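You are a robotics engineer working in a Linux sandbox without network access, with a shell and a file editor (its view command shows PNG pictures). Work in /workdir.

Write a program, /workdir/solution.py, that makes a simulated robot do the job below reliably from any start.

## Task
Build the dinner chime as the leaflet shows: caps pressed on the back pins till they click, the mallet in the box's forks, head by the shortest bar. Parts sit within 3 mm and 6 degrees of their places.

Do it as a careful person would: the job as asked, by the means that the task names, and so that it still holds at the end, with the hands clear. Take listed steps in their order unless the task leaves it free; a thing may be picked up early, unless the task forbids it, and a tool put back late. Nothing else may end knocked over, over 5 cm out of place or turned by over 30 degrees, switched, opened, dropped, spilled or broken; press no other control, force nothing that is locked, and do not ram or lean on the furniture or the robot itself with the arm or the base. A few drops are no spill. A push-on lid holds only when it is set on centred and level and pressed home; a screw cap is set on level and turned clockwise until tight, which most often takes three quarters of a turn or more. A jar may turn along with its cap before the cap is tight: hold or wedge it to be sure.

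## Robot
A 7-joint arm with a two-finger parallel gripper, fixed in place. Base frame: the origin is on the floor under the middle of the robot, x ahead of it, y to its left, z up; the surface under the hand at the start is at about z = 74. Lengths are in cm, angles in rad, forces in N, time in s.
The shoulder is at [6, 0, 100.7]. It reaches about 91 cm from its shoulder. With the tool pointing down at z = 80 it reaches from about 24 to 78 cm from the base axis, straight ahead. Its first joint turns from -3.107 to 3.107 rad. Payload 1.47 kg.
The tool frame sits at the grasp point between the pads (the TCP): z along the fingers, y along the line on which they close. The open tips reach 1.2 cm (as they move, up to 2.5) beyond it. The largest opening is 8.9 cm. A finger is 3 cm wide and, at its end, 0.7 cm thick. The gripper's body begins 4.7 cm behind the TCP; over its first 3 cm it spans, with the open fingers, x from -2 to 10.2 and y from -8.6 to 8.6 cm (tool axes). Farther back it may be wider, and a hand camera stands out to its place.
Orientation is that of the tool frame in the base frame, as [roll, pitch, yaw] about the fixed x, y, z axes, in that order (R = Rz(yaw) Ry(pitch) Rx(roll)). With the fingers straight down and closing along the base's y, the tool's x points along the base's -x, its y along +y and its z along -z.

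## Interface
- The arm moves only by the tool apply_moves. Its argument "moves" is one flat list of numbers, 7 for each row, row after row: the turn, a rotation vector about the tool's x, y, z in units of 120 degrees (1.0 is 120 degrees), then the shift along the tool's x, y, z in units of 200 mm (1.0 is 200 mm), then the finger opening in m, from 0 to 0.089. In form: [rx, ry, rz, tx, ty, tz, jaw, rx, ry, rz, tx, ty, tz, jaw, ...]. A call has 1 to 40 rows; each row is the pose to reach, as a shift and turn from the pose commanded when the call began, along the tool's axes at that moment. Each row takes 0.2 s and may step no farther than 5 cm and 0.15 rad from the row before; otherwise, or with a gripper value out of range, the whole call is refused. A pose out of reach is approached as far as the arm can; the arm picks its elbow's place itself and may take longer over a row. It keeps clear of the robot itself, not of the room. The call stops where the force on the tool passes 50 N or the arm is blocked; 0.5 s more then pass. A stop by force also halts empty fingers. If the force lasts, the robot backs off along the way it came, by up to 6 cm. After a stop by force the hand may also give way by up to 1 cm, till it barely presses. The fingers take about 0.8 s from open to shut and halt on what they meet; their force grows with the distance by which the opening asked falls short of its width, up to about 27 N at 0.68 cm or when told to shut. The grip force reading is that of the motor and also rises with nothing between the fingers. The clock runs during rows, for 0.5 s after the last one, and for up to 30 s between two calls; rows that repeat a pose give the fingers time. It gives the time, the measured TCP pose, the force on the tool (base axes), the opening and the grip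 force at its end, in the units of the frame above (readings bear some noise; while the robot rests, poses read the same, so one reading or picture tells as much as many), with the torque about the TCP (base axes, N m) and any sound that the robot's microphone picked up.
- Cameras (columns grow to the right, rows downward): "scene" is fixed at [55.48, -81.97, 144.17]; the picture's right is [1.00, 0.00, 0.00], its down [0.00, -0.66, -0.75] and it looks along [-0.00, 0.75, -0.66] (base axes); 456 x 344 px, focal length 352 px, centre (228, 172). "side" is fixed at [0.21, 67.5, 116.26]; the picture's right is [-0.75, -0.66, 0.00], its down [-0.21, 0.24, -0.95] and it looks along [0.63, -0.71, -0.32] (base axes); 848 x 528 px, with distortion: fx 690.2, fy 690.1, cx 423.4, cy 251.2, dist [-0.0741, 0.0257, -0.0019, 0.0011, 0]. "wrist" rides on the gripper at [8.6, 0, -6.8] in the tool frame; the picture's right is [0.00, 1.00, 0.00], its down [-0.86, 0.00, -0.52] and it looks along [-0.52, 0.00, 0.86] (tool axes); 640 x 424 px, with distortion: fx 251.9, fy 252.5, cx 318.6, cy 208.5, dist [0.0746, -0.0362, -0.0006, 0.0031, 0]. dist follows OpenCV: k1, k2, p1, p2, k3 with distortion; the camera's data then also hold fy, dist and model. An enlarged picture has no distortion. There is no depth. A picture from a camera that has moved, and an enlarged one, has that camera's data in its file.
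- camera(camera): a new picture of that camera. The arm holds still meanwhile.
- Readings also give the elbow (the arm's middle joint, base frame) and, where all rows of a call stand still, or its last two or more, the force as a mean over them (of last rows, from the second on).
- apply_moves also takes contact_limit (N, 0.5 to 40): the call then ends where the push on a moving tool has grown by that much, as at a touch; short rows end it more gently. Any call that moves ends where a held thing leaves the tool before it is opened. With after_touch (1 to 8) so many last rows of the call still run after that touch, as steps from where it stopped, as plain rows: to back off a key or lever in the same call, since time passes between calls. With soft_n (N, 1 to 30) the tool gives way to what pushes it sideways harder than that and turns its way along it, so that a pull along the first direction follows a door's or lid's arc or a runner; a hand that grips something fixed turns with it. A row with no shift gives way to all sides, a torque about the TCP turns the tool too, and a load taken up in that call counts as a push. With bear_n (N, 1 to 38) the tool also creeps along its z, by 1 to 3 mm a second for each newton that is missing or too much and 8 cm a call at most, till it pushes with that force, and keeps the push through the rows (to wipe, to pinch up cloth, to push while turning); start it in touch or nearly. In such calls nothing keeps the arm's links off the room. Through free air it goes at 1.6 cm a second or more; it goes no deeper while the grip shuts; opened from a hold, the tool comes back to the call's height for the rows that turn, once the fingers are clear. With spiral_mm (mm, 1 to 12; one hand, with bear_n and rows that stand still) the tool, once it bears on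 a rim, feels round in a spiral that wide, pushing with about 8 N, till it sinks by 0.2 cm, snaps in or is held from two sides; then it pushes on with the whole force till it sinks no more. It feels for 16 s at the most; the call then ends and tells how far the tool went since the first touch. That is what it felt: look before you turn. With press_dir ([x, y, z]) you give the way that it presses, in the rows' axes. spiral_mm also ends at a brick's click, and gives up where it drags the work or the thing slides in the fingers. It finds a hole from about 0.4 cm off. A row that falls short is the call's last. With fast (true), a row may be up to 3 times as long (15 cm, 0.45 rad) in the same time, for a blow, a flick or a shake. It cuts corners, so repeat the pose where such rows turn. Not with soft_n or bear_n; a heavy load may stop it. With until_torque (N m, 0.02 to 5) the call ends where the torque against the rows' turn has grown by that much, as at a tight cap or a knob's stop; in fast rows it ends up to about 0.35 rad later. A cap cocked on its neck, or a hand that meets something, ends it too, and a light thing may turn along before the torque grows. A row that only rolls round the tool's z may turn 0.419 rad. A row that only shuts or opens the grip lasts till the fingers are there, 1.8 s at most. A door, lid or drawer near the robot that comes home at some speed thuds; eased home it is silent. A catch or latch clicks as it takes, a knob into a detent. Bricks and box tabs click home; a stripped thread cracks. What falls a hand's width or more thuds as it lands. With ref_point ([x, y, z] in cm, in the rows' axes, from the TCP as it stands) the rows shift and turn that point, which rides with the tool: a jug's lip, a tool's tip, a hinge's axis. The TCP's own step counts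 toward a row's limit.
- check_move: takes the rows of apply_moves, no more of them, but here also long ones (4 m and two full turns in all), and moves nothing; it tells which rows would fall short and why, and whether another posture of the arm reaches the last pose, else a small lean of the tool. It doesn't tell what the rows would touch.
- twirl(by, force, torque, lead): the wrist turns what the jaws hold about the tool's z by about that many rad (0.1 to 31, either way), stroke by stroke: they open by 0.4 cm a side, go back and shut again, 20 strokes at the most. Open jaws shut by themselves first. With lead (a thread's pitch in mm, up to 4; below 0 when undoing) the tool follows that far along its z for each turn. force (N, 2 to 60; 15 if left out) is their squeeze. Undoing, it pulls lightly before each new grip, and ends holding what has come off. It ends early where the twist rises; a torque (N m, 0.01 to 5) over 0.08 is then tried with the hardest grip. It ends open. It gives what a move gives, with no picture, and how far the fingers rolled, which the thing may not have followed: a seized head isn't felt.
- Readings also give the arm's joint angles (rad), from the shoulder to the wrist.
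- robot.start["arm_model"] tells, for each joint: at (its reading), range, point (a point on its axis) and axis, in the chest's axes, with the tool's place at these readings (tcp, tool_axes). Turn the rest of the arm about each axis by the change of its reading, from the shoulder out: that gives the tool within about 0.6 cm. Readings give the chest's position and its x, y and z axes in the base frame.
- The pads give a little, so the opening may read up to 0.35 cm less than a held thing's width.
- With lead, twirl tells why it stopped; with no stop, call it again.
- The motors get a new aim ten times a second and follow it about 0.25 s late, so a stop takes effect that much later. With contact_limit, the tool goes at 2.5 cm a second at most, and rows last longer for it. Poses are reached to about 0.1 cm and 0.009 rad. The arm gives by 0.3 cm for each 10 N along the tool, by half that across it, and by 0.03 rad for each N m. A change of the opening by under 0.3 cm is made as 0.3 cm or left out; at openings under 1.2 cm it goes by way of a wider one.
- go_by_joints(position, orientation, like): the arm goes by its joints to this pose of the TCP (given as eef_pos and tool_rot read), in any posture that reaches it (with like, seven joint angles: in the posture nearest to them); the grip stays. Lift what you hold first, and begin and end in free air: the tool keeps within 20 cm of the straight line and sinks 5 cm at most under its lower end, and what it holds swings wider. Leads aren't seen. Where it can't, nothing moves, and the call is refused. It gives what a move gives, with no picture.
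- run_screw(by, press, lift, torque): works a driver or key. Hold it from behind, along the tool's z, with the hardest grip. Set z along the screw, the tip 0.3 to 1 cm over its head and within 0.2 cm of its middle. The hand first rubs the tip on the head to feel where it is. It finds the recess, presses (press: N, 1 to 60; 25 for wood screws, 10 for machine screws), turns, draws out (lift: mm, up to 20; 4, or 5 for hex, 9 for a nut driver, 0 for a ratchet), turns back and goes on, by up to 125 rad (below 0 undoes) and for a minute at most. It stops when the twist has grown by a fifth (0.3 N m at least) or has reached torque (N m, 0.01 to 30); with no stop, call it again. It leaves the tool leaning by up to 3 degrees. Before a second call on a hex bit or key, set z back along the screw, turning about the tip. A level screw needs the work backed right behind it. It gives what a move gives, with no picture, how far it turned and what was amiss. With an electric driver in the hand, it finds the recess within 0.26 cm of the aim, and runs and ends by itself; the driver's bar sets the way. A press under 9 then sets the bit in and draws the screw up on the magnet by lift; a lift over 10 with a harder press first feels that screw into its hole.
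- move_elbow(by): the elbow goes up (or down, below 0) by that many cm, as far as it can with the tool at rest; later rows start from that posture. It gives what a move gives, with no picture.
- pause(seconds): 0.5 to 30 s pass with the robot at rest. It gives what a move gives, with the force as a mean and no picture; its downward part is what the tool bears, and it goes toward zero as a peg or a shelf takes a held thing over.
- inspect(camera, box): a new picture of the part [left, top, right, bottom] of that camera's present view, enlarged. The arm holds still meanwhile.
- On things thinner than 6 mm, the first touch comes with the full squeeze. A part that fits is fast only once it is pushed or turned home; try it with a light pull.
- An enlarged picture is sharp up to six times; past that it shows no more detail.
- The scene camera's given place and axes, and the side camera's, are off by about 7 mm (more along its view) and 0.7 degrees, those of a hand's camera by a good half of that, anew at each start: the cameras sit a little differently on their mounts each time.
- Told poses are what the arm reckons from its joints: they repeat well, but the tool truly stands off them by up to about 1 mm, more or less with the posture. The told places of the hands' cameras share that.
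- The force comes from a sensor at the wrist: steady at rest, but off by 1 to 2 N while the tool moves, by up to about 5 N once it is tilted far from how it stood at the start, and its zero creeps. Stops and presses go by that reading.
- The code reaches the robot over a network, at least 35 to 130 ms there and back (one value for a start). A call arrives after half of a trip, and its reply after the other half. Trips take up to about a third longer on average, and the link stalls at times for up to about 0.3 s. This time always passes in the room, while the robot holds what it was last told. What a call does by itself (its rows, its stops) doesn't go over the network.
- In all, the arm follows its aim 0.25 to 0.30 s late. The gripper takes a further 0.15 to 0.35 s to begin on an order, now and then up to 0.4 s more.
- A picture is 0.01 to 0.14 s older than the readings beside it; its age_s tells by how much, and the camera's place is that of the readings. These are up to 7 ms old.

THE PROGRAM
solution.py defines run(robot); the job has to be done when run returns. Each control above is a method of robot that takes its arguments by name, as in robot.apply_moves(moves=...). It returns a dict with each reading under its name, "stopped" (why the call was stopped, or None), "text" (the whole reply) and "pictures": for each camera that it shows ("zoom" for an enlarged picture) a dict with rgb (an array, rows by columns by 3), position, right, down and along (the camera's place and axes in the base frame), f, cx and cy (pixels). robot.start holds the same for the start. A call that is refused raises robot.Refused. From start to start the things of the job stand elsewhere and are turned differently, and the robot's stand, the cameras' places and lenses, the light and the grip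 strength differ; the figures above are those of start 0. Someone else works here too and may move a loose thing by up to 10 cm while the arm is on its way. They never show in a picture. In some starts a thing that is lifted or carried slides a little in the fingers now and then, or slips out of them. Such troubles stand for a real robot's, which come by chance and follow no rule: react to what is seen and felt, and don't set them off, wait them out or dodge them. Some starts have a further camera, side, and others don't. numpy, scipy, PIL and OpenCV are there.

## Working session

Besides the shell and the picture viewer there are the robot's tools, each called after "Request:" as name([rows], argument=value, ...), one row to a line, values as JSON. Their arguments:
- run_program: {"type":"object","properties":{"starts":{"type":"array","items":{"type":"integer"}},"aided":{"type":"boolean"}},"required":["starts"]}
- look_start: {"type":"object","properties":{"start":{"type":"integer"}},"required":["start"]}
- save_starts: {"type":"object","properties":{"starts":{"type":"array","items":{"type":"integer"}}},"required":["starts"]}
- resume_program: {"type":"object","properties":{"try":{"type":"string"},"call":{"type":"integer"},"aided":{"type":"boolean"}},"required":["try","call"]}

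Start 0 reads:
time_s: 0.0
eef_pos: [42.41, -16.72, 102.9]
tool_rot: [-3.142, 0.0, -3.141]
wrist_force: [0.0, 0.0, 0.0]
ft_torque: [0.0, 0.0, 0.0]
opening: 8.88
grasp_force: 0.2
joint angles: [-0.726, -0.272, 0.262, 2.135, 0.073, 1.272, 2.648]
elbow: [4.69, 3.01, 130.29]
chest position: [0.02, 0.0, 100.7]
chest axes: [[1.0, 0.0004, 0.0], [-0.0004, 1.0, 0.0], [0.0, 0.0, 1.0]]
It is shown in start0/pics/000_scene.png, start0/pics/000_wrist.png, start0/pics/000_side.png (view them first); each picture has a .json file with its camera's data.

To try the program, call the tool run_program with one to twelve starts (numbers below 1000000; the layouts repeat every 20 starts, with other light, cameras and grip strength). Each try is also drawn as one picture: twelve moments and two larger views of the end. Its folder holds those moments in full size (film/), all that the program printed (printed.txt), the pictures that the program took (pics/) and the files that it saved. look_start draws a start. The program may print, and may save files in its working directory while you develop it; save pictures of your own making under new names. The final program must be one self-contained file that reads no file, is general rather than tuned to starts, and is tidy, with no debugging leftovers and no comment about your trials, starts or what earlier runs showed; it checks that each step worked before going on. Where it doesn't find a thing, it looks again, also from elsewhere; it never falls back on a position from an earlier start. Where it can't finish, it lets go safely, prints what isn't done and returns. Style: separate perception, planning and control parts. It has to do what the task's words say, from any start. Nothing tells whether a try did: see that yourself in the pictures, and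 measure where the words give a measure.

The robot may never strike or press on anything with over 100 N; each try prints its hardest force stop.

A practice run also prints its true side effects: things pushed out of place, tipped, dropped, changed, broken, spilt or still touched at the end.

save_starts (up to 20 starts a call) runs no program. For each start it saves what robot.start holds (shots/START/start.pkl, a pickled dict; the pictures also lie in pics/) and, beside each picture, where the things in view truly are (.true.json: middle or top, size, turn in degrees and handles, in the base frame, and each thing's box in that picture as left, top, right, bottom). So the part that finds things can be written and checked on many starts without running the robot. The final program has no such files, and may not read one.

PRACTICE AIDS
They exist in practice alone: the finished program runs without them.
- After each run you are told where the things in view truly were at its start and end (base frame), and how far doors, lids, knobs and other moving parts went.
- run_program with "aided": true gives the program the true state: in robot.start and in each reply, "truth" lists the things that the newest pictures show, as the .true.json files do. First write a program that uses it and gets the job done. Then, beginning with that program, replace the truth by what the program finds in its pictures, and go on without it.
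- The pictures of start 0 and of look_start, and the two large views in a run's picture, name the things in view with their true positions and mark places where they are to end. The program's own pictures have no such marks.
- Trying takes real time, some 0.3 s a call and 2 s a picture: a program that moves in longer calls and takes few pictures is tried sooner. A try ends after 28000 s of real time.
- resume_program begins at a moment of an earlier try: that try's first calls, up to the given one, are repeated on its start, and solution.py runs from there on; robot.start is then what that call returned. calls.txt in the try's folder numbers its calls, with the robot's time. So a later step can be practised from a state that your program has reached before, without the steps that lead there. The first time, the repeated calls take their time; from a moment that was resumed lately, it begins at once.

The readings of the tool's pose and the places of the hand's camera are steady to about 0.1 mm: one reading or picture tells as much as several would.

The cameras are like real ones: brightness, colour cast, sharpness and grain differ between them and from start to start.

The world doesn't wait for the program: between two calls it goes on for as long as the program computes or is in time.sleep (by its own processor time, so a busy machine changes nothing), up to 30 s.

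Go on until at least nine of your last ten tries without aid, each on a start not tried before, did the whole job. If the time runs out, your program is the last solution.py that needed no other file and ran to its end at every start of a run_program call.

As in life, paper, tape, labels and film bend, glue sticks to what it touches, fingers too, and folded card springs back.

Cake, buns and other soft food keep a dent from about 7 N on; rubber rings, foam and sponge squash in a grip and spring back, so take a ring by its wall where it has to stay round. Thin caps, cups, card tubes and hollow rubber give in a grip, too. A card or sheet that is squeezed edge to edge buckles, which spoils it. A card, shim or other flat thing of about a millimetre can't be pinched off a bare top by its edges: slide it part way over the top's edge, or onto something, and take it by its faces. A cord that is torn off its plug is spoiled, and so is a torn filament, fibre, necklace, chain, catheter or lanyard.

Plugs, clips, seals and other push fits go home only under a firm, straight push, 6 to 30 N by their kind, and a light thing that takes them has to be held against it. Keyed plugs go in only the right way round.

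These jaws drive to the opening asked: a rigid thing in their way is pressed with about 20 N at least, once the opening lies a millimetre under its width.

```bash
cd /workdir; ls -laR . | head -50; for f in start0/pics/*.json; do echo $f; cat $f; echo; done; nproc; python3 -V
```

```text
.:
total 16
drwxr-xr-x  4 agent agent 4096 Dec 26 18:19 .
drwxr-xr-x 22 root  root  4096 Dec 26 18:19 ..
drwxr-xr-x  2 agent agent 4096 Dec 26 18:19 pics
drwxr-xr-x  3 agent agent 4096 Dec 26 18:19 start0

./pics:
total 8
drwxr-xr-x 2 agent agent 4096 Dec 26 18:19 .
drwxr-xr-x 4 agent agent 4096 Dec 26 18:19 ..

./start0:
total 12
drwxr-xr-x 3 agent agent 4096 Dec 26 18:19 .
drwxr-xr-x 4 agent agent 4096 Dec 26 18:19 ..
drwxr-xr-x 2 agent agent 4096 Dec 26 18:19 pics

./start0/pics:
total 1280
drwxr-xr-x 2 agent agent   4096 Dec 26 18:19 .
drwxr-xr-x 3 agent agent   4096 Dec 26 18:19 ..
-rw-r--r-- 1 agent agent    191 Jan  1  1970 000_scene.json
-rw-r--r-- 1 agent agent 268524 Jan  1  1970 000_scene.png
-rw-r--r-- 1 agent agent    274 Jan  1  1970 000_side.json
-rw-r--r-- 1 agent agent 662071 Jan  1  1970 000_side.png
-rw-r--r-- 1 agent agent    269 Jan  1  1970 000_wrist.json
-rw-r--r-- 1 agent agent 355413 Jan  1  1970 000_wrist.png
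start0/pics/000_scene.json
{"position": [55.48, -81.97, 144.17], "right": [1.0, 0.0003, 0.0], "down": [0.0002, -0.6591, -0.752], "along": [-0.0003, 0.752, -0.6591], "f": 352.2, "cx": 228.0, "cy": 172.0, "age_s": 0.076}
start0/pics/000_side.json
{"position": [0.21, 67.5, 116.26], "right": [-0.7507, -0.6607, 0.0], "down": [-0.2091, 0.2375, -0.9486], "along": [0.6267, -0.7121, -0.3164], "f": 690.2, "cx": 423.4, "cy": 251.2, "fy": 690.1, "dist": [-0.0741, 0.0257, -0.0019, 0.0011, 0], "model": "radial", "age_s": 0.102}
start0/pics/000_wrist.json
{"position": [33.78, -16.67, 109.69], "right": [0.0013, 1.0, 0.0], "down": [0.856, -0.0011, 0.5169], "along": [0.5169, -0.0007, -0.856], "f": 251.9, "cx": 318.6, "cy": 208.5, "fy": 252.5, "dist": [0.0746, -0.0362, -0.0006, 0.0031, 0], "model": "radial", "age_s": 0.038}
2
Python 3.13.15
```

View /workdir/start0/pics/000_scene.png

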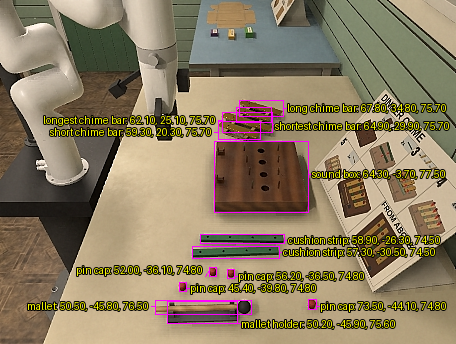

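View /workdir/start0/pics/000_wrist.png

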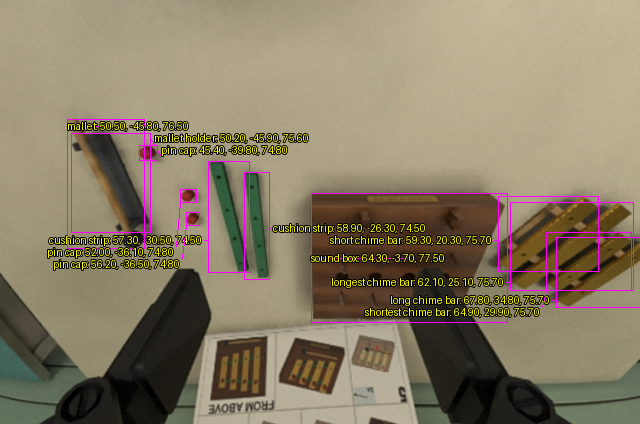

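View /workdir/start0/pics/000_side.png

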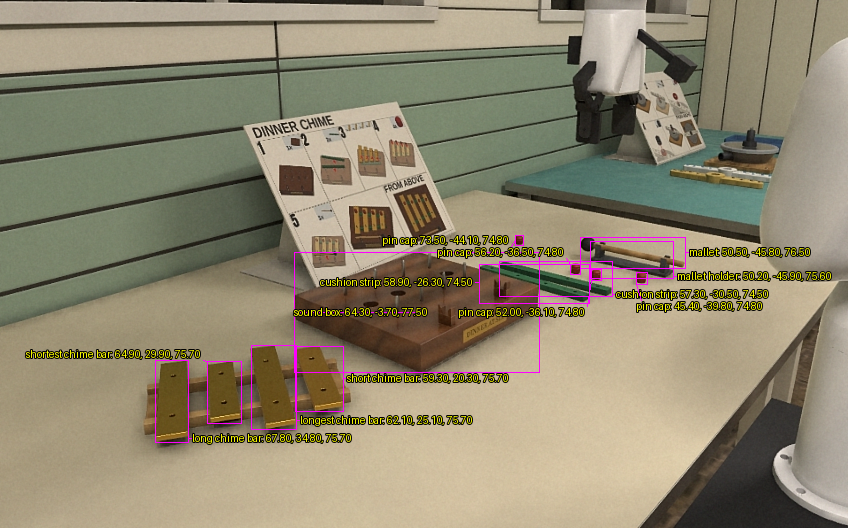

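Request:
save_starts(starts=[0,1,2,3,4,5,6,7,8,9,10,11,12,13,14,15,16,17,18,19])

```text
shots/0: start.pkl, pics/000_scene.true.json, pics/000_wrist.true.json, pics/000_side.true.json
shots/1: start.pkl, pics/000_scene.true.json, pics/000_wrist.true.json, pics/000_side.true.json
shots/2: start.pkl, pics/000_scene.true.json, pics/000_wrist.true.json, pics/000_side.true.json
shots/3: start.pkl, pics/000_scene.true.json, pics/000_wrist.true.json, pics/000_side.true.json
shots/4: start.pkl, pics/000_scene.true.json, pics/000_wrist.true.json, pics/000_side.true.json
shots/5: start.pkl, pics/000_scene.true.json, pics/000_wrist.true.json, pics/000_side.true.json
shots/6: start.pkl, pics/000_scene.true.json, pics/000_wrist.true.json, pics/000_side.true.json
shots/7: start.pkl, pics/000_scene.true.json, pics/000_wrist.true.json, pics/000_side.true.json
shots/8: start.pkl, pics/000_scene.true.json, pics/000_wrist.true.json, pics/000_side.true.json
shots/9: start.pkl, pics/000_scene.true.json, pics/000_wrist.true.json, pics/000_side.true.json
shots/10: start.pkl, pics/000_scene.true.json, pics/000_wrist.true.json, pics/000_side.true.json
shots/11: start.pkl, pics/000_scene.true.json, pics/000_wrist.true.json, pics/000_side.true.json
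shots/12: start.pkl, pics/000_scene.true.json, pics/000_wrist.true.json, pics/000_side.true.json
shots/13: start.pkl, pics/000_scene.true.json, pics/000_wrist.true.json, pics/000_side.true.json
shots/14: start.pkl, pics/000_scene.true.json, pics/000_wrist.true.json, pics/000_side.true.json
shots/15: start.pkl, pics/000_scene.true.json, pics/000_wrist.true.json, pics/000_side.true.json
shots/16: start.pkl, pics/000_scene.true.json, pics/000_wrist.true.json, pics/000_side.true.json
shots/17: start.pkl, pics/000_scene.true.json, pics/000_wrist.true.json, pics/000_side.true.json
shots/18: start.pkl, pics/000_scene.true.json, pics/000_wrist.true.json, pics/000_side.true.json
shots/19: start.pkl, pics/000_scene.true.json, pics/000_wrist.true.json, pics/000_side.true.json
```

Request:
look_start(start=1)

```text
time_s: 0.0
eef_pos: [42.87, -11.37, 108.98]
tool_rot: [3.14, 0.002, 3.142]
wrist_force: [0.0, 0.0, 0.0]
ft_torque: [0.0, 0.0, 0.0]
opening: 8.88
grasp_force: 0.1
joint angles: [-0.637, -0.326, 0.276, 2.005, 0.091, 1.449, 2.758]
elbow: [3.12, 3.9, 130.1]
chest position: [-0.01, -0.0, 100.69]
chest axes: [[1.0, 0.0004, 0.0], [-0.0004, 1.0, 0.0], [0.0, 0.0, 1.0]]
pictures: runs/002_start1/pics/000_scene.png, runs/002_start1/pics/000_wrist.png, runs/002_start1/pics/000_side.png
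```

```bash
cd /workdir; ls shots/0 shots/0/pics; cat shots/0/pics/000_scene.true.json; echo; python3 -c "
import pickle
s=pickle.load(open('shots/0/start.pkl','rb'))
for k,v in s.items():
    if k=='pictures':
        for c,p in v.items(): print(c,{a:(b if a!='rgb' else b.shape) for a,b in p.items()})
    else: print(k,v)
"
```

```text
shots/0:
pics
start.pkl

shots/0/pics:
000_scene.json
000_scene.png
000_scene.true.json
000_side.json
000_side.png
000_side.true.json
000_wrist.json
000_wrist.png
000_wrist.true.json
{"time_s": 0.0, "things": [{"name": "sound box", "centre": [64.3, -3.7, 77.5], "size": [27.0, 25.0, 7.1], "yaw": -90.0, "tilt": 0, "foot_top_z": [74.0, 81.1], "box": [214, 141, 308, 212]}, {"name": "cushion strip", "centre": [58.9, -26.3, 74.5], "size": [21.0, 1.8, 1.0], "yaw": -1.0, "tilt": 0, "foot_top_z": [74.0, 75.0], "box": [200, 234, 284, 243]}, {"name": "cushion strip", "centre": [57.3, -30.5, 74.5], "size": [21.0, 1.8, 1.0], "yaw": 2.0, "tilt": 0, "foot_top_z": [74.0, 75.0], "box": [192, 246, 279, 258]}, {"name": "longest chime bar", "centre": [62.1, 25.1, 75.7], "size": [3.2, 19.0, 0.6], "yaw": -120.0, "tilt": 0, "foot_top_z": [75.4, 76.0], "box": [222, 112, 272, 132]}, {"name": "long chime bar", "centre": [67.8, 34.8, 75.7], "size": [3.2, 17.0, 0.6], "yaw": -120.0, "tilt": 0, "foot_top_z": [75.4, 76.0], "box": [239, 100, 283, 116]}, {"name": "short chime bar", "centre": [59.3, 20.3, 75.7], "size": [3.2, 15.0, 0.6], "yaw": -120.0, "tilt": 0, "foot_top_z": [75.4, 76.0], "box": [218, 121, 260, 139]}, {"name": "shortest chime bar", "centre": [64.9, 29.9, 75.7], "size": [3.2, 13.0, 0.6], "yaw": -120.0, "tilt": 0, "foot_top_z": [75.4, 76.0], "box": [236, 107, 271, 122]}, {"name": "mallet", "centre": [50.5, -45.8, 76.5], "size": [19.7, 2.7, 2.7], "yaw":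 1.0, "tilt": 0, "foot_top_z": [75.2, 77.9], "box": [155, 300, 251, 314]}, {"name": "pin cap", "centre": [45.4, -39.8, 74.8], "size": [1.6, 1.6, 1.6], "yaw": -58.0, "tilt": 0, "foot_top_z": [74.0, 75.6], "box": [179, 282, 186, 291]}, {"name": "pin cap", "centre": [52.0, -36.1, 74.8], "size": [1.6, 1.6, 1.6], "yaw": -107.0, "tilt": 0, "foot_top_z": [74.0, 75.6], "box": [209, 267, 216, 276]}, {"name": "pin cap", "centre": [56.2, -36.5, 74.8], "size": [1.6, 1.6, 1.6], "yaw": -64.0, "tilt": 0, "foot_top_z": [74.0, 75.6], "box": [227, 269, 234, 278]}, {"name": "pin cap", "centre": [73.5, -44.1, 74.8], "size": [1.6, 1.6, 1.6], "yaw": 99.0, "tilt": 0, "foot_top_z": [74.0, 75.6], "box": [308, 299, 316, 309]}, {"name": "mallet holder", "centre": [50.2, -45.9, 75.6], "size": [14.5, 3.6, 3.2], "yaw": 1.0, "tilt": 0, "foot_top_z": [74.0, 77.2], "box": [167, 301, 237, 323]}]}
stopped None
text time_s: 0.0
eef_pos: [42.41, -16.72, 102.9]
tool_rot: [-3.142, 0.0, -3.141]
wrist_force: [0.0, 0.0, 0.0]
ft_torque: [0.0, 0.0, 0.0]
opening: 8.88
grasp_force: 0.2
joint angles: [-0.726, -0.272, 0.262, 2.135, 0.073, 1.272, 2.648]
elbow: [4.69, 3.01, 130.29]
chest position: [0.02, 0.0, 100.7]
chest axes: [[1.0, 0.0004, 0.0], [-0.0004, 1.0, 0.0], [0.0, 0.0, 1.0]]
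time_s 0.0
eef_pos [42.41, -16.72, 102.9]
tool_rot [-3.142, 0.0, -3.141]
wrist_force [0.0, 0.0, 0.0]
ft_torque [0.0, 0.0, 0.0]
opening 8.88
grasp_force 0.2
joint angles [-0.726, -0.272, 0.262, 2.135, 0.073, 1.272, 2.648]
elbow [4.69, 3.01, 130.29]
chest position [0.02, 0.0, 100.7]
chest axes [[1.0, 0.0004, 0.0], [-0.0004, 1.0, 0.0], [0.0, 0.0, 1.0]]
scene {'position': array([ 55.48, -81.97, 144.17]), 'right': array([1.e+00, 3.e-04, 0.e+00]), 'down': array([ 2.000e-04, -6.591e-01, -7.520e-01]), 'along': array([-3.000e-04,  7.520e-01, -6.591e-01]), 'f': 352.2, 'cx': 228.0, 'cy': 172.0, 'age_s': 0.076, 'rgb': (344, 456, 3)}
wrist {'position': array([ 33.78, -16.67, 109.69]), 'right': array([0.0013, 1.    , 0.    ]), 'down': array([ 0.856 , -0.0011,  0.5169]), 'along': array([ 5.169e-01, -7.000e-04, -8.560e-01]), 'f': 251.9, 'cx': 318.6, 'cy': 208.5, 'fy': 252.5, 'dist': array([ 0.0746, -0.0362, -0.0006,  0.0031,  0.    ]), 'model': 'radial', 'age_s': 0.038, 'rgb': (424, 640, 3)}
side {'position': array([  0.21,  67.5 , 116.26]), 'right': array([-0.7507, -0.6607,  0.    ]), 'down': array([-0.2091,  0.2375, -0.9486]), 'along': array([ 0.6267, -0.7121, -0.3164]), 'f': 690.2, 'cx': 423.4, 'cy': 251.2, 'fy': 690.1, 'dist': array([-0.0741,  0.0257, -0.0019,  0.0011,  0.    ]), 'model': 'radial', 'age_s': 0.102, 'rgb': (528, 848, 3)}
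arm_model {'at': [-0.72658, -0.27245, 0.26215, 2.13384, 0.07278, 1.27217, 2.64766], 'range': [[-3.05433, 3.05433], [-2.02458, 2.05949], [-3.05433, 3.05433], [-0.05236, 3.15905], [-3.05433, 3.05433], [-1.65806, 3.10669], [-3.05433, 3.05433]], 'point': [[6.0, 0.0, 0.0], [6.0, 0.0, 0.0], [0.1, 5.24, 28.22], [4.66, 3.01, 29.58], [35.73, -13.13, 26.89], [35.73, -13.13, 26.89], [42.42, -16.74, 17.19]], 'axis': [[0.0, 0.0, 1.0], [0.6643, 0.7475, 0.0], [-0.2012, 0.1788, 0.9631], [0.4551, 0.8877, -0.0698], [0.8409, -0.4542, -0.2943], [0.4751, 0.8799, -0.0003], [-0.0001, -0.0002, -1.0]], 'slides': [False, False, False, False, False, False, False], 'tcp': [42.41, -16.74, 2.21], 'tool_axes': [[-1.0, 0.0012, 0.0001], [0.0012, 1.0, -0.0002], [-0.0001, -0.0002, -1.0]]}
```

View /workdir/runs/002_start1/pics/000_scene.png

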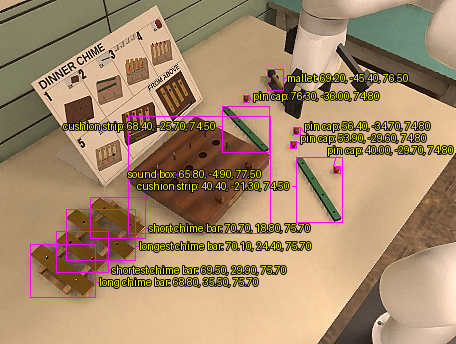

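View /workdir/runs/002_start1/pics/000_side.png

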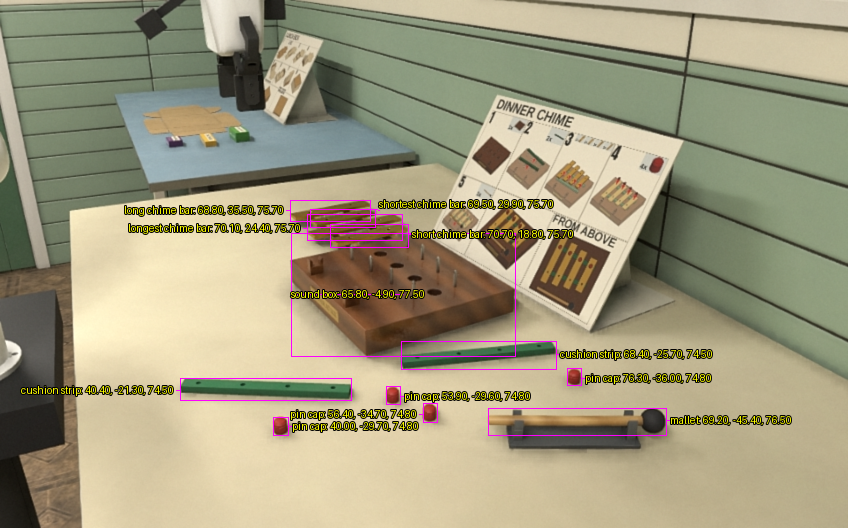

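```bash
cd /workdir; mkdir -p tools viz; cat > tools/mont.py <<'E'
import pickle, numpy as np, cv2, json
for cam,w,h in (('scene',456,344),('wrist',480,318),('side',480,300)):
    ims=[]
    for i in range(20):
        s=pickle.load(open(f'shots/{i}/start.pkl','rb'))
        p=s['pictures'].get(cam)
        im=cv2.resize(p['rgb'],(w,h),interpolation=cv2.INTER_AREA) if p else np.zeros((h,w,3),np.uint8)
        im=im.copy(); cv2.putText(im,str(i),(5,20),0,0.7,(255,255,0),2)
        ims.append(im)
        if cam!='side' and p: print(i,cam,p['rgb'].shape,p['position'],p['f'],p.get('dist'), s['eef_pos'],s['tool_rot'])
    M=np.vstack([np.hstack(ims[r*4:r*4+4]) for r in range(5)])
    cv2.imwrite(f'viz/m_{cam}.png',M[:,:,::-1])
for i in range(20):
    T={}
    for cam in ('scene','wrist','side'):
        for t in json.load(open(f'shots/{i}/pics/000_{cam}.true.json'))['things']:
            T[(t['name'],tuple(t['centre']))]=t
    print('---',i)
    for k,t in sorted(T.items()): print('  ',t['name'],t['centre'],t['size'],t['yaw'],t['foot_top_z'])
E
python3 tools/mont.py > viz/truth.txt; head -130 viz/truth.txt
```

```text
0 scene (344, 456, 3) [ 55.48 -81.97 144.17] 352.2 None [42.41, -16.72, 102.9] [-3.142, 0.0, -3.141]
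1 scene (344, 456, 3) [ 12.57  45.39 160.34] 425.0 None [42.87, -11.37, 108.98] [3.14, 0.002, 3.142]
2 scene (344, 456, 3) [ 59.18  48.43 142.37] 443.8 None [19.49, -47.44, 105.63] [-3.142, 0.002, 3.14]
3 scene (344, 456, 3) [ 35.38 -73.55 148.44] 392.1 None [42.92, -18.48, 105.01] [-3.142, 0.0, 3.14]
4 scene (344, 456, 3) [-33.   -72.93 146.56] 419.1 None [51.27, 2.52, 100.51] [-3.141, 0.0, 3.142]
5 scene (344, 456, 3) [  1.37 -95.93 158.17] 472.6 None [42.3, -29.98, 99.87] [3.141, 0.0, -3.14]
6 scene (344, 456, 3) [ 15.32 -68.68 153.75] 425.2 None [42.74, 1.9, 108.76] [3.14, 0.002, -3.135]
7 scene (344, 456, 3) [ 10.7  -52.28 136.41] 387.0 None [46.77, 25.78, 101.67] [3.141, 0.0, 3.142]
8 scene (344, 456, 3) [-41.16 -37.91 108.87] 390.4 None [53.22, -4.56, 102.85] [3.141, 0.002, -3.141]
9 scene (344, 456, 3) [  5.76 -71.5  117.12] 405.0 None [40.73, -5.81, 103.85] [-3.14, 0.0, -3.14]
10 scene (344, 456, 3) [ 23.79 -64.04 160.9 ] 374.3 None [40.89, 34.33, 106.98] [3.141, 0.0, 3.14]
11 scene (344, 456, 3) [ 32.19 -66.82 156.18] 374.0 None [44.74, 11.81, 101.08] [-3.141, 0.0, 3.141]
12 scene (344, 456, 3) [ 26.6  -80.11 157.05] 400.0 None [37.64, -2.2, 109.0] [-3.142, 0.0, -3.141]
13 scene (344, 456, 3) [ 29.17 -81.48 125.94] 396.6 None [37.45, -11.46, 107.17] [3.142, 0.0, -3.142]
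14 scene (344, 456, 3) [-29.19 -62.41 144.79] 381.0 None [42.0, 2.16, 105.18] [-3.138, 0.002, -3.141]
15 scene (344, 456, 3) [ 24.29   6.93 179.48] 432.0 None [28.49, -29.09, 106.55] [-3.141, 0.0, -3.141]
16 scene (344, 456, 3) [-10.04 -68.36 119.81] 438.7 None [33.81, -32.34, 107.01] [-3.141, 0.0, -3.141]
17 scene (344, 456, 3) [ 21.16 -72.61 148.68] 404.8 None [45.28, 24.19, 110.23] [-3.142, 0.0, -3.141]
18 scene (344, 456, 3) [  4.6  -59.24 149.28] 469.9 None [38.54, 7.07, 109.59] [3.142, -0.002, -3.141]
19 scene (344, 456, 3) [-30.76 -54.84 140.16] 370.0 None [44.44, -5.09, 109.99] [-3.141, 0.0, 3.14]
0 wrist (424, 640, 3) [ 33.78 -16.67 109.69] 251.9 [ 0.0746 -0.0362 -0.0006  0.0031  0.    ] [42.41, -16.72, 102.9] [-3.142, 0.0, -3.141]
1 wrist (424, 640, 3) [ 34.25 -11.33 115.74] 251.9 [ 0.0746 -0.0362 -0.0006  0.0031  0.    ] [42.87, -11.37, 108.98] [3.14, 0.002, 3.142]
2 wrist (424, 640, 3) [ 10.9  -47.46 112.4 ] 251.9 [ 0.0746 -0.0362 -0.0006  0.0031  0.    ] [19.49, -47.44, 105.63] [-3.142, 0.002, 3.14]
3 wrist (424, 640, 3) [ 34.3  -18.56 111.81] 251.9 [ 0.0746 -0.0362 -0.0006  0.0031  0.    ] [42.92, -18.48, 105.01] [-3.142, 0.0, 3.14]
4 wrist (424, 640, 3) [ 42.58   2.58 107.32] 251.9 [ 0.0746 -0.0362 -0.0006  0.0031  0.    ] [51.27, 2.52, 100.51] [-3.141, 0.0, 3.142]
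5 wrist (424, 640, 3) [ 33.67 -30.06 106.68] 251.9 [ 0.0746 -0.0362 -0.0006  0.0031  0.    ] [42.3, -29.98, 99.87] [3.141, 0.0, -3.14]
6 wrist (424, 640, 3) [ 34.12   1.93 115.53] 251.9 [ 0.0746 -0.0362 -0.0006  0.0031  0.    ] [42.74, 1.9, 108.76] [3.14, 0.002, -3.135]
7 wrist (424, 640, 3) [ 38.03  25.83 108.43] 251.9 [ 0.0746 -0.0362 -0.0006  0.0031  0.    ] [46.77, 25.78, 101.67] [3.141, 0.0, 3.142]
8 wrist (424, 640, 3) [ 44.61  -4.57 109.59] 251.9 [ 0.0746 -0.0362 -0.0006  0.0031  0.    ] [53.22, -4.56, 102.85] [3.141, 0.002, -3.141]
9 wrist (424, 640, 3) [ 32.11  -5.72 110.62] 251.9 [ 0.0746 -0.0362 -0.0006  0.0031  0.    ] [40.73, -5.81, 103.85] [-3.14, 0.0, -3.14]
10 wrist (424, 640, 3) [ 32.18  34.39 113.76] 251.9 [ 0.0746 -0.0362 -0.0006  0.0031  0.    ] [40.89, 34.33, 106.98] [3.141, 0.0, 3.14]
11 wrist (424, 640, 3) [ 36.01  11.8  107.87] 251.9 [ 0.0746 -0.0362 -0.0006  0.0031  0.    ] [44.74, 11.81, 101.08] [-3.141, 0.0, 3.141]
12 wrist (424, 640, 3) [ 28.97  -2.11 115.76] 251.9 [ 0.0746 -0.0362 -0.0006  0.0031  0.    ] [37.64, -2.2, 109.0] [-3.142, 0.0, -3.141]
13 wrist (424, 640, 3) [ 28.84 -11.38 113.95] 251.9 [ 0.0746 -0.0362 -0.0006  0.0031  0.    ] [37.45, -11.46, 107.17] [3.142, 0.0, -3.142]
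14 wrist (424, 640, 3) [ 33.3    2.27 111.94] 251.9 [ 0.0746 -0.0362 -0.0006  0.0031  0.    ] [42.0, 2.16, 105.18] [-3.138, 0.002, -3.141]
15 wrist (424, 640, 3) [ 19.82 -29.04 113.34] 251.9 [ 0.0746 -0.0362 -0.0006  0.0031  0.    ] [28.49, -29.09, 106.55] [-3.141, 0.0, -3.141]
16 wrist (424, 640, 3) [ 25.19 -32.26 113.78] 251.9 [ 0.0746 -0.0362 -0.0006  0.0031  0.    ] [33.81, -32.34, 107.01] [-3.141, 0.0, -3.141]
17 wrist (424, 640, 3) [ 36.67  24.13 116.98] 251.9 [ 0.0746 -0.0362 -0.0006  0.0031  0.    ] [45.28, 24.19, 110.23] [-3.142, 0.0, -3.141]
18 wrist (424, 640, 3) [ 29.95   7.04 116.35] 251.9 [ 0.0746 -0.0362 -0.0006  0.0031  0.    ] [38.54, 7.07, 109.59] [3.142, -0.002, -3.141]
19 wrist (424, 640, 3) [ 35.7   -5.05 116.79] 251.9 [ 0.0746 -0.0362 -0.0006  0.0031  0.    ] [44.44, -5.09, 109.99] [-3.141, 0.0, 3.14]
--- 0
   cushion strip [57.3, -30.5, 74.5] [21.0, 1.8, 1.0] 2.0 [74.0, 75.0]
   cushion strip [58.9, -26.3, 74.5] [21.0, 1.8, 1.0] -1.0 [74.0, 75.0]
   long chime bar [67.8, 34.8, 75.7] [3.2, 17.0, 0.6] -120.0 [75.4, 76.0]
   longest chime bar [62.1, 25.1, 75.7] [3.2, 19.0, 0.6] -120.0 [75.4, 76.0]
   mallet [50.5, -45.8, 76.5] [19.7, 2.7, 2.7] 1.0 [75.2, 77.9]
   mallet holder [50.2, -45.9, 75.6] [14.5, 3.6, 3.2] 1.0 [74.0, 77.2]
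   pin cap [45.4, -39.8, 74.8] [1.6, 1.6, 1.6] -58.0 [74.0, 75.6]
   pin cap [52.0, -36.1, 74.8] [1.6, 1.6, 1.6] -107.0 [74.0, 75.6]
   pin cap [56.2, -36.5, 74.8] [1.6, 1.6, 1.6] -64.0 [74.0, 75.6]
   pin cap [73.5, -44.1, 74.8] [1.6, 1.6, 1.6] 99.0 [74.0, 75.6]
   short chime bar [59.3, 20.3, 75.7] [3.2, 15.0, 0.6] -120.0 [75.4, 76.0]
   shortest chime bar [64.9, 29.9, 75.7] [3.2, 13.0, 0.6] -120.0 [75.4, 76.0]
   sound box [64.3, -3.7, 77.5] [27.0, 25.0, 7.1] -90.0 [74.0, 81.1]
--- 1
   cushion strip [40.4, -21.3, 74.5] [21.0, 1.8, 1.0] -28.0 [74.0, 75.0]
   cushion strip [68.4, -25.7, 74.5] [21.0, 1.8, 1.0] -15.0 [74.0, 75.0]
   long chime bar [68.8, 35.5, 75.7] [3.2, 17.0, 0.6] -84.0 [75.4, 76.0]
   longest chime bar [70.1, 24.4, 75.7] [3.2, 19.0, 0.6] -84.0 [75.4, 76.0]
   mallet [69.2, -45.4, 76.5] [19.7, 2.7, 2.7] -27.0 [75.2, 77.9]
   pin cap [40.0, -29.7, 74.8] [1.6, 1.6, 1.6] -94.0 [74.0, 75.6]
   pin cap [53.9, -29.6, 74.8] [1.6, 1.6, 1.6] 92.0 [74.0, 75.6]
   pin cap [56.4, -34.7, 74.8] [1.6, 1.6, 1.6] -73.0 [74.0, 75.6]
   pin cap [76.3, -36.0, 74.8] [1.6, 1.6, 1.6] -83.0 [74.0, 75.6]
   short chime bar [70.7, 18.8, 75.7] [3.2, 15.0, 0.6] -84.0 [75.4, 76.0]
   shortest chime bar [69.5, 29.9, 75.7] [3.2, 13.0, 0.6] -84.0 [75.4, 76.0]
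   sound box [65.8, -4.9, 77.5] [27.0, 25.0, 7.1] -85.0 [74.0, 81.1]
--- 2
   cushion strip [33.3, -57.7, 74.5] [21.0, 1.8, 1.0] -47.0 [74.0, 75.0]
   cushion strip [41.8, -71.9, 74.5] [21.0, 1.8, 1.0] -135.0 [74.0, 75.0]
   long chime bar [79.9, -13.3, 75.7] [3.2, 17.0, 0.6] -141.0 [75.4, 76.0]
   longest chime bar [71.2, -20.4, 75.7] [3.2, 19.0, 0.6] -141.0 [75.4, 76.0]
   mallet [27.6, -67.0, 76.5] [19.7, 2.7, 2.7] -55.0 [75.2, 77.9]
   mallet holder [27.5, -66.7, 75.6] [14.5, 3.6, 3.2] -55.0 [74.0, 77.2]
   pin cap [24.1, -33.1, 74.8] [1.6, 1.6, 1.6] -16.0 [74.0, 75.6]
   pin cap [28.7, -37.0, 74.8] [1.6, 1.6, 1.6] -161.0 [74.0, 75.6]
   pin cap [34.5, -65.6, 74.8] [1.6, 1.6, 1.6] 96.0 [74.0, 75.6]
   pin cap [42.1, -57.5, 74.8] [1.6, 1.6, 1.6] 74.0 [74.0, 75.6]
   short chime bar [66.9, -23.9, 75.7] [3.2, 15.0, 0.6] -141.0 [75.4, 76.0]
   shortest chime bar [75.5, -16.8, 75.7] [3.2, 13.0, 0.6] -141.0 [75.4, 76.0]
   sound box [52.3, -40.4, 77.5] [27.0, 25.0, 7.1] -144.0 [74.0, 81.1]
--- 3
   cushion strip [37.3, -19.3, 74.5] [21.0, 1.8, 1.0] -110.0 [74.0, 75.0]
   cushion strip [55.9, -31.5, 74.5] [21.0, 1.8, 1.0] 5.0 [74.0, 75.0]
   long chime bar [56.3, 33.1, 75.7] [3.2, 17.0, 0.6] -101.0 [75.4, 76.0]
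   longest chime bar [54.1, 22.2, 75.7] [3.2, 19.0, 0.6] -101.0 [75.4, 76.0]
   mallet [58.8, -44.9, 76.5] [19.7, 2.7, 2.7] -7.0 [75.2, 77.9]
   mallet holder [58.5, -44.9, 75.6] [14.5, 3.6, 3.2] -7.0 [74.0, 77.2]
   pin cap [49.6, -37.3, 74.8] [1.6, 1.6, 1.6] -81.0 [74.0, 75.6]
   pin cap [57.1, -26.4, 74.8] [1.6, 1.6, 1.6] -168.0 [74.0, 75.6]
   pin cap [57.2, -39.4, 74.8] [1.6, 1.6, 1.6] -90.0 [74.0, 75.6]
   pin cap [69.5, -31.0, 74.8] [1.6, 1.6, 1.6] -20.0 [74.0, 75.6]
   short chime bar [53.0, 16.7, 75.7] [3.2, 15.0, 0.6] -101.0 [75.4, 76.0]
   shortest chime bar [55.2, 27.6, 75.7] [3.2, 13.0, 0.6] -101.0 [75.4, 76.0]
   sound box [64.6, -6.6, 77.5] [27.0, 25.0, 7.1] 17.0 [74.0, 81.1]
--- 4
   bar rest [65.2, -15.3, 74.7] [23.0, 9.2, 1.4] -142.0 [74.0, 75.4]
   cushion strip [24.8, -31.6, 74.5] [21.0, 1.8, 1.0] -118.0 [74.0, 75.0]
   cushion strip [34.5, -64.4, 74.5] [21.0, 1.8, 1.0] 130.0 [74.0, 75.0]
   long chime bar [71.8, -10.1, 75.7] [3.2, 17.0, 0.6] -142.0 [75.4, 76.0]
   longest chime bar [63.0, -17.0, 75.7] [3.2, 19.0, 0.6] -142.0 [75.4, 76.0]
   mallet [26.0, -79.5, 76.5] [19.7, 2.7, 2.7] -84.0 [75.2, 77.9]
   pin cap [13.3, -62.6, 74.8] [1.6, 1.6, 1.6] 78.0 [74.0, 75.6]
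   pin cap [21.1, -55.5, 74.8] [1.6, 1.6, 1.6] -26.0 [74.0, 75.6]
   pin cap [29.0, -50.5, 74.8] [1.6, 1.6, 1.6] 0.0 [74.0, 75.6]
   pin cap [40.9, -77.7, 74.8] [1.6, 1.6, 1.6] -156.0 [74.0, 75.6]
   short chime bar [58.6, -20.5, 75.7] [3.2, 15.0, 0.6] -142.0 [75.4, 76.0]
   shortest chime bar [67.4, -13.6, 75.7] [3.2, 13.0, 0.6] -142.0 [75.4, 76.0]
   sound box [52.9, -46.8, 77.5] [27.0, 25.0, 7.1] -138.0 [74.0, 81.1]
--- 5
   cushion strip [40.1, -21.2, 74.5] [21.0, 1.8, 1.0] 111.0 [74.0, 75.0]
   cushion strip [74.6, -26.9, 74.5] [21.0, 1.8, 1.0] 0.0 [74.0, 75.0]
   long chime bar [55.0, 29.0, 75.7] [3.2, 17.0, 0.6] -104.0 [75.4, 76.0]
   longest chime bar [52.2, 18.1, 75.7] [3.2, 19.0, 0.6] -104.0 [75.4, 76.0]
   mallet [53.8, -43.6, 76.5] [19.7, 2.7, 2.7] 7.0 [75.2, 77.9]
   mallet holder [53.5, -43.7, 75.6] [14.5, 3.6, 3.2] 7.0 [74.0, 77.2]
   pin cap [54.0, -36.1, 74.8] [1.6, 1.6, 1.6] -66.0 [74.0, 75.6]
   pin cap [59.1, -31.2, 74.8] [1.6, 1.6, 1.6] -69.0 [74.0, 75.6]
   pin cap [59.5, -38.3, 74.8] [1.6, 1.6, 1.6] -87.0 [74.0, 75.6]
   pin cap [73.9, -39.8, 74.8] [1.6, 1.6, 1.6] -107.0 [74.0, 75.6]
   short chime bar [50.9, 12.7, 75.7] [3.2, 15.0, 0.6] -104.0 [75.4, 76.0]
   shortest chime bar [53.6, 23.5, 75.7] [3.2, 13.0, 0.6] -104.0 [75.4, 76.0]
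   sound box [66.9, -9.3, 77.5] [27.0, 25.0, 7.1] 3.0 [74.0, 81.1]
--- 6
   bar rest [56.1, 21.0, 74.7] [23.0, 9.2, 1.4] -123.0 [74.0, 75.4]
   cushion strip [51.3, -30.5, 74.5] [21.0, 1.8, 1.0] -7.0 [74.0, 75.0]
   cushion strip [61.6, -25.2, 74.5] [21.0, 1.8, 1.0] 0.0 [74.0, 75.0]
   long chime bar [60.7, 28.0, 75.7] [3.2, 17.0, 0.6] -123.0 [75.4, 76.0]
   longest chime bar [54.6, 18.7, 75.7] [3.2, 19.0, 0.6] -123.0 [75.4, 76.0]
   mallet [67.7, -47.5, 76.5] [19.7, 2.7, 2.7] -16.0 [75.2, 77.9]
```

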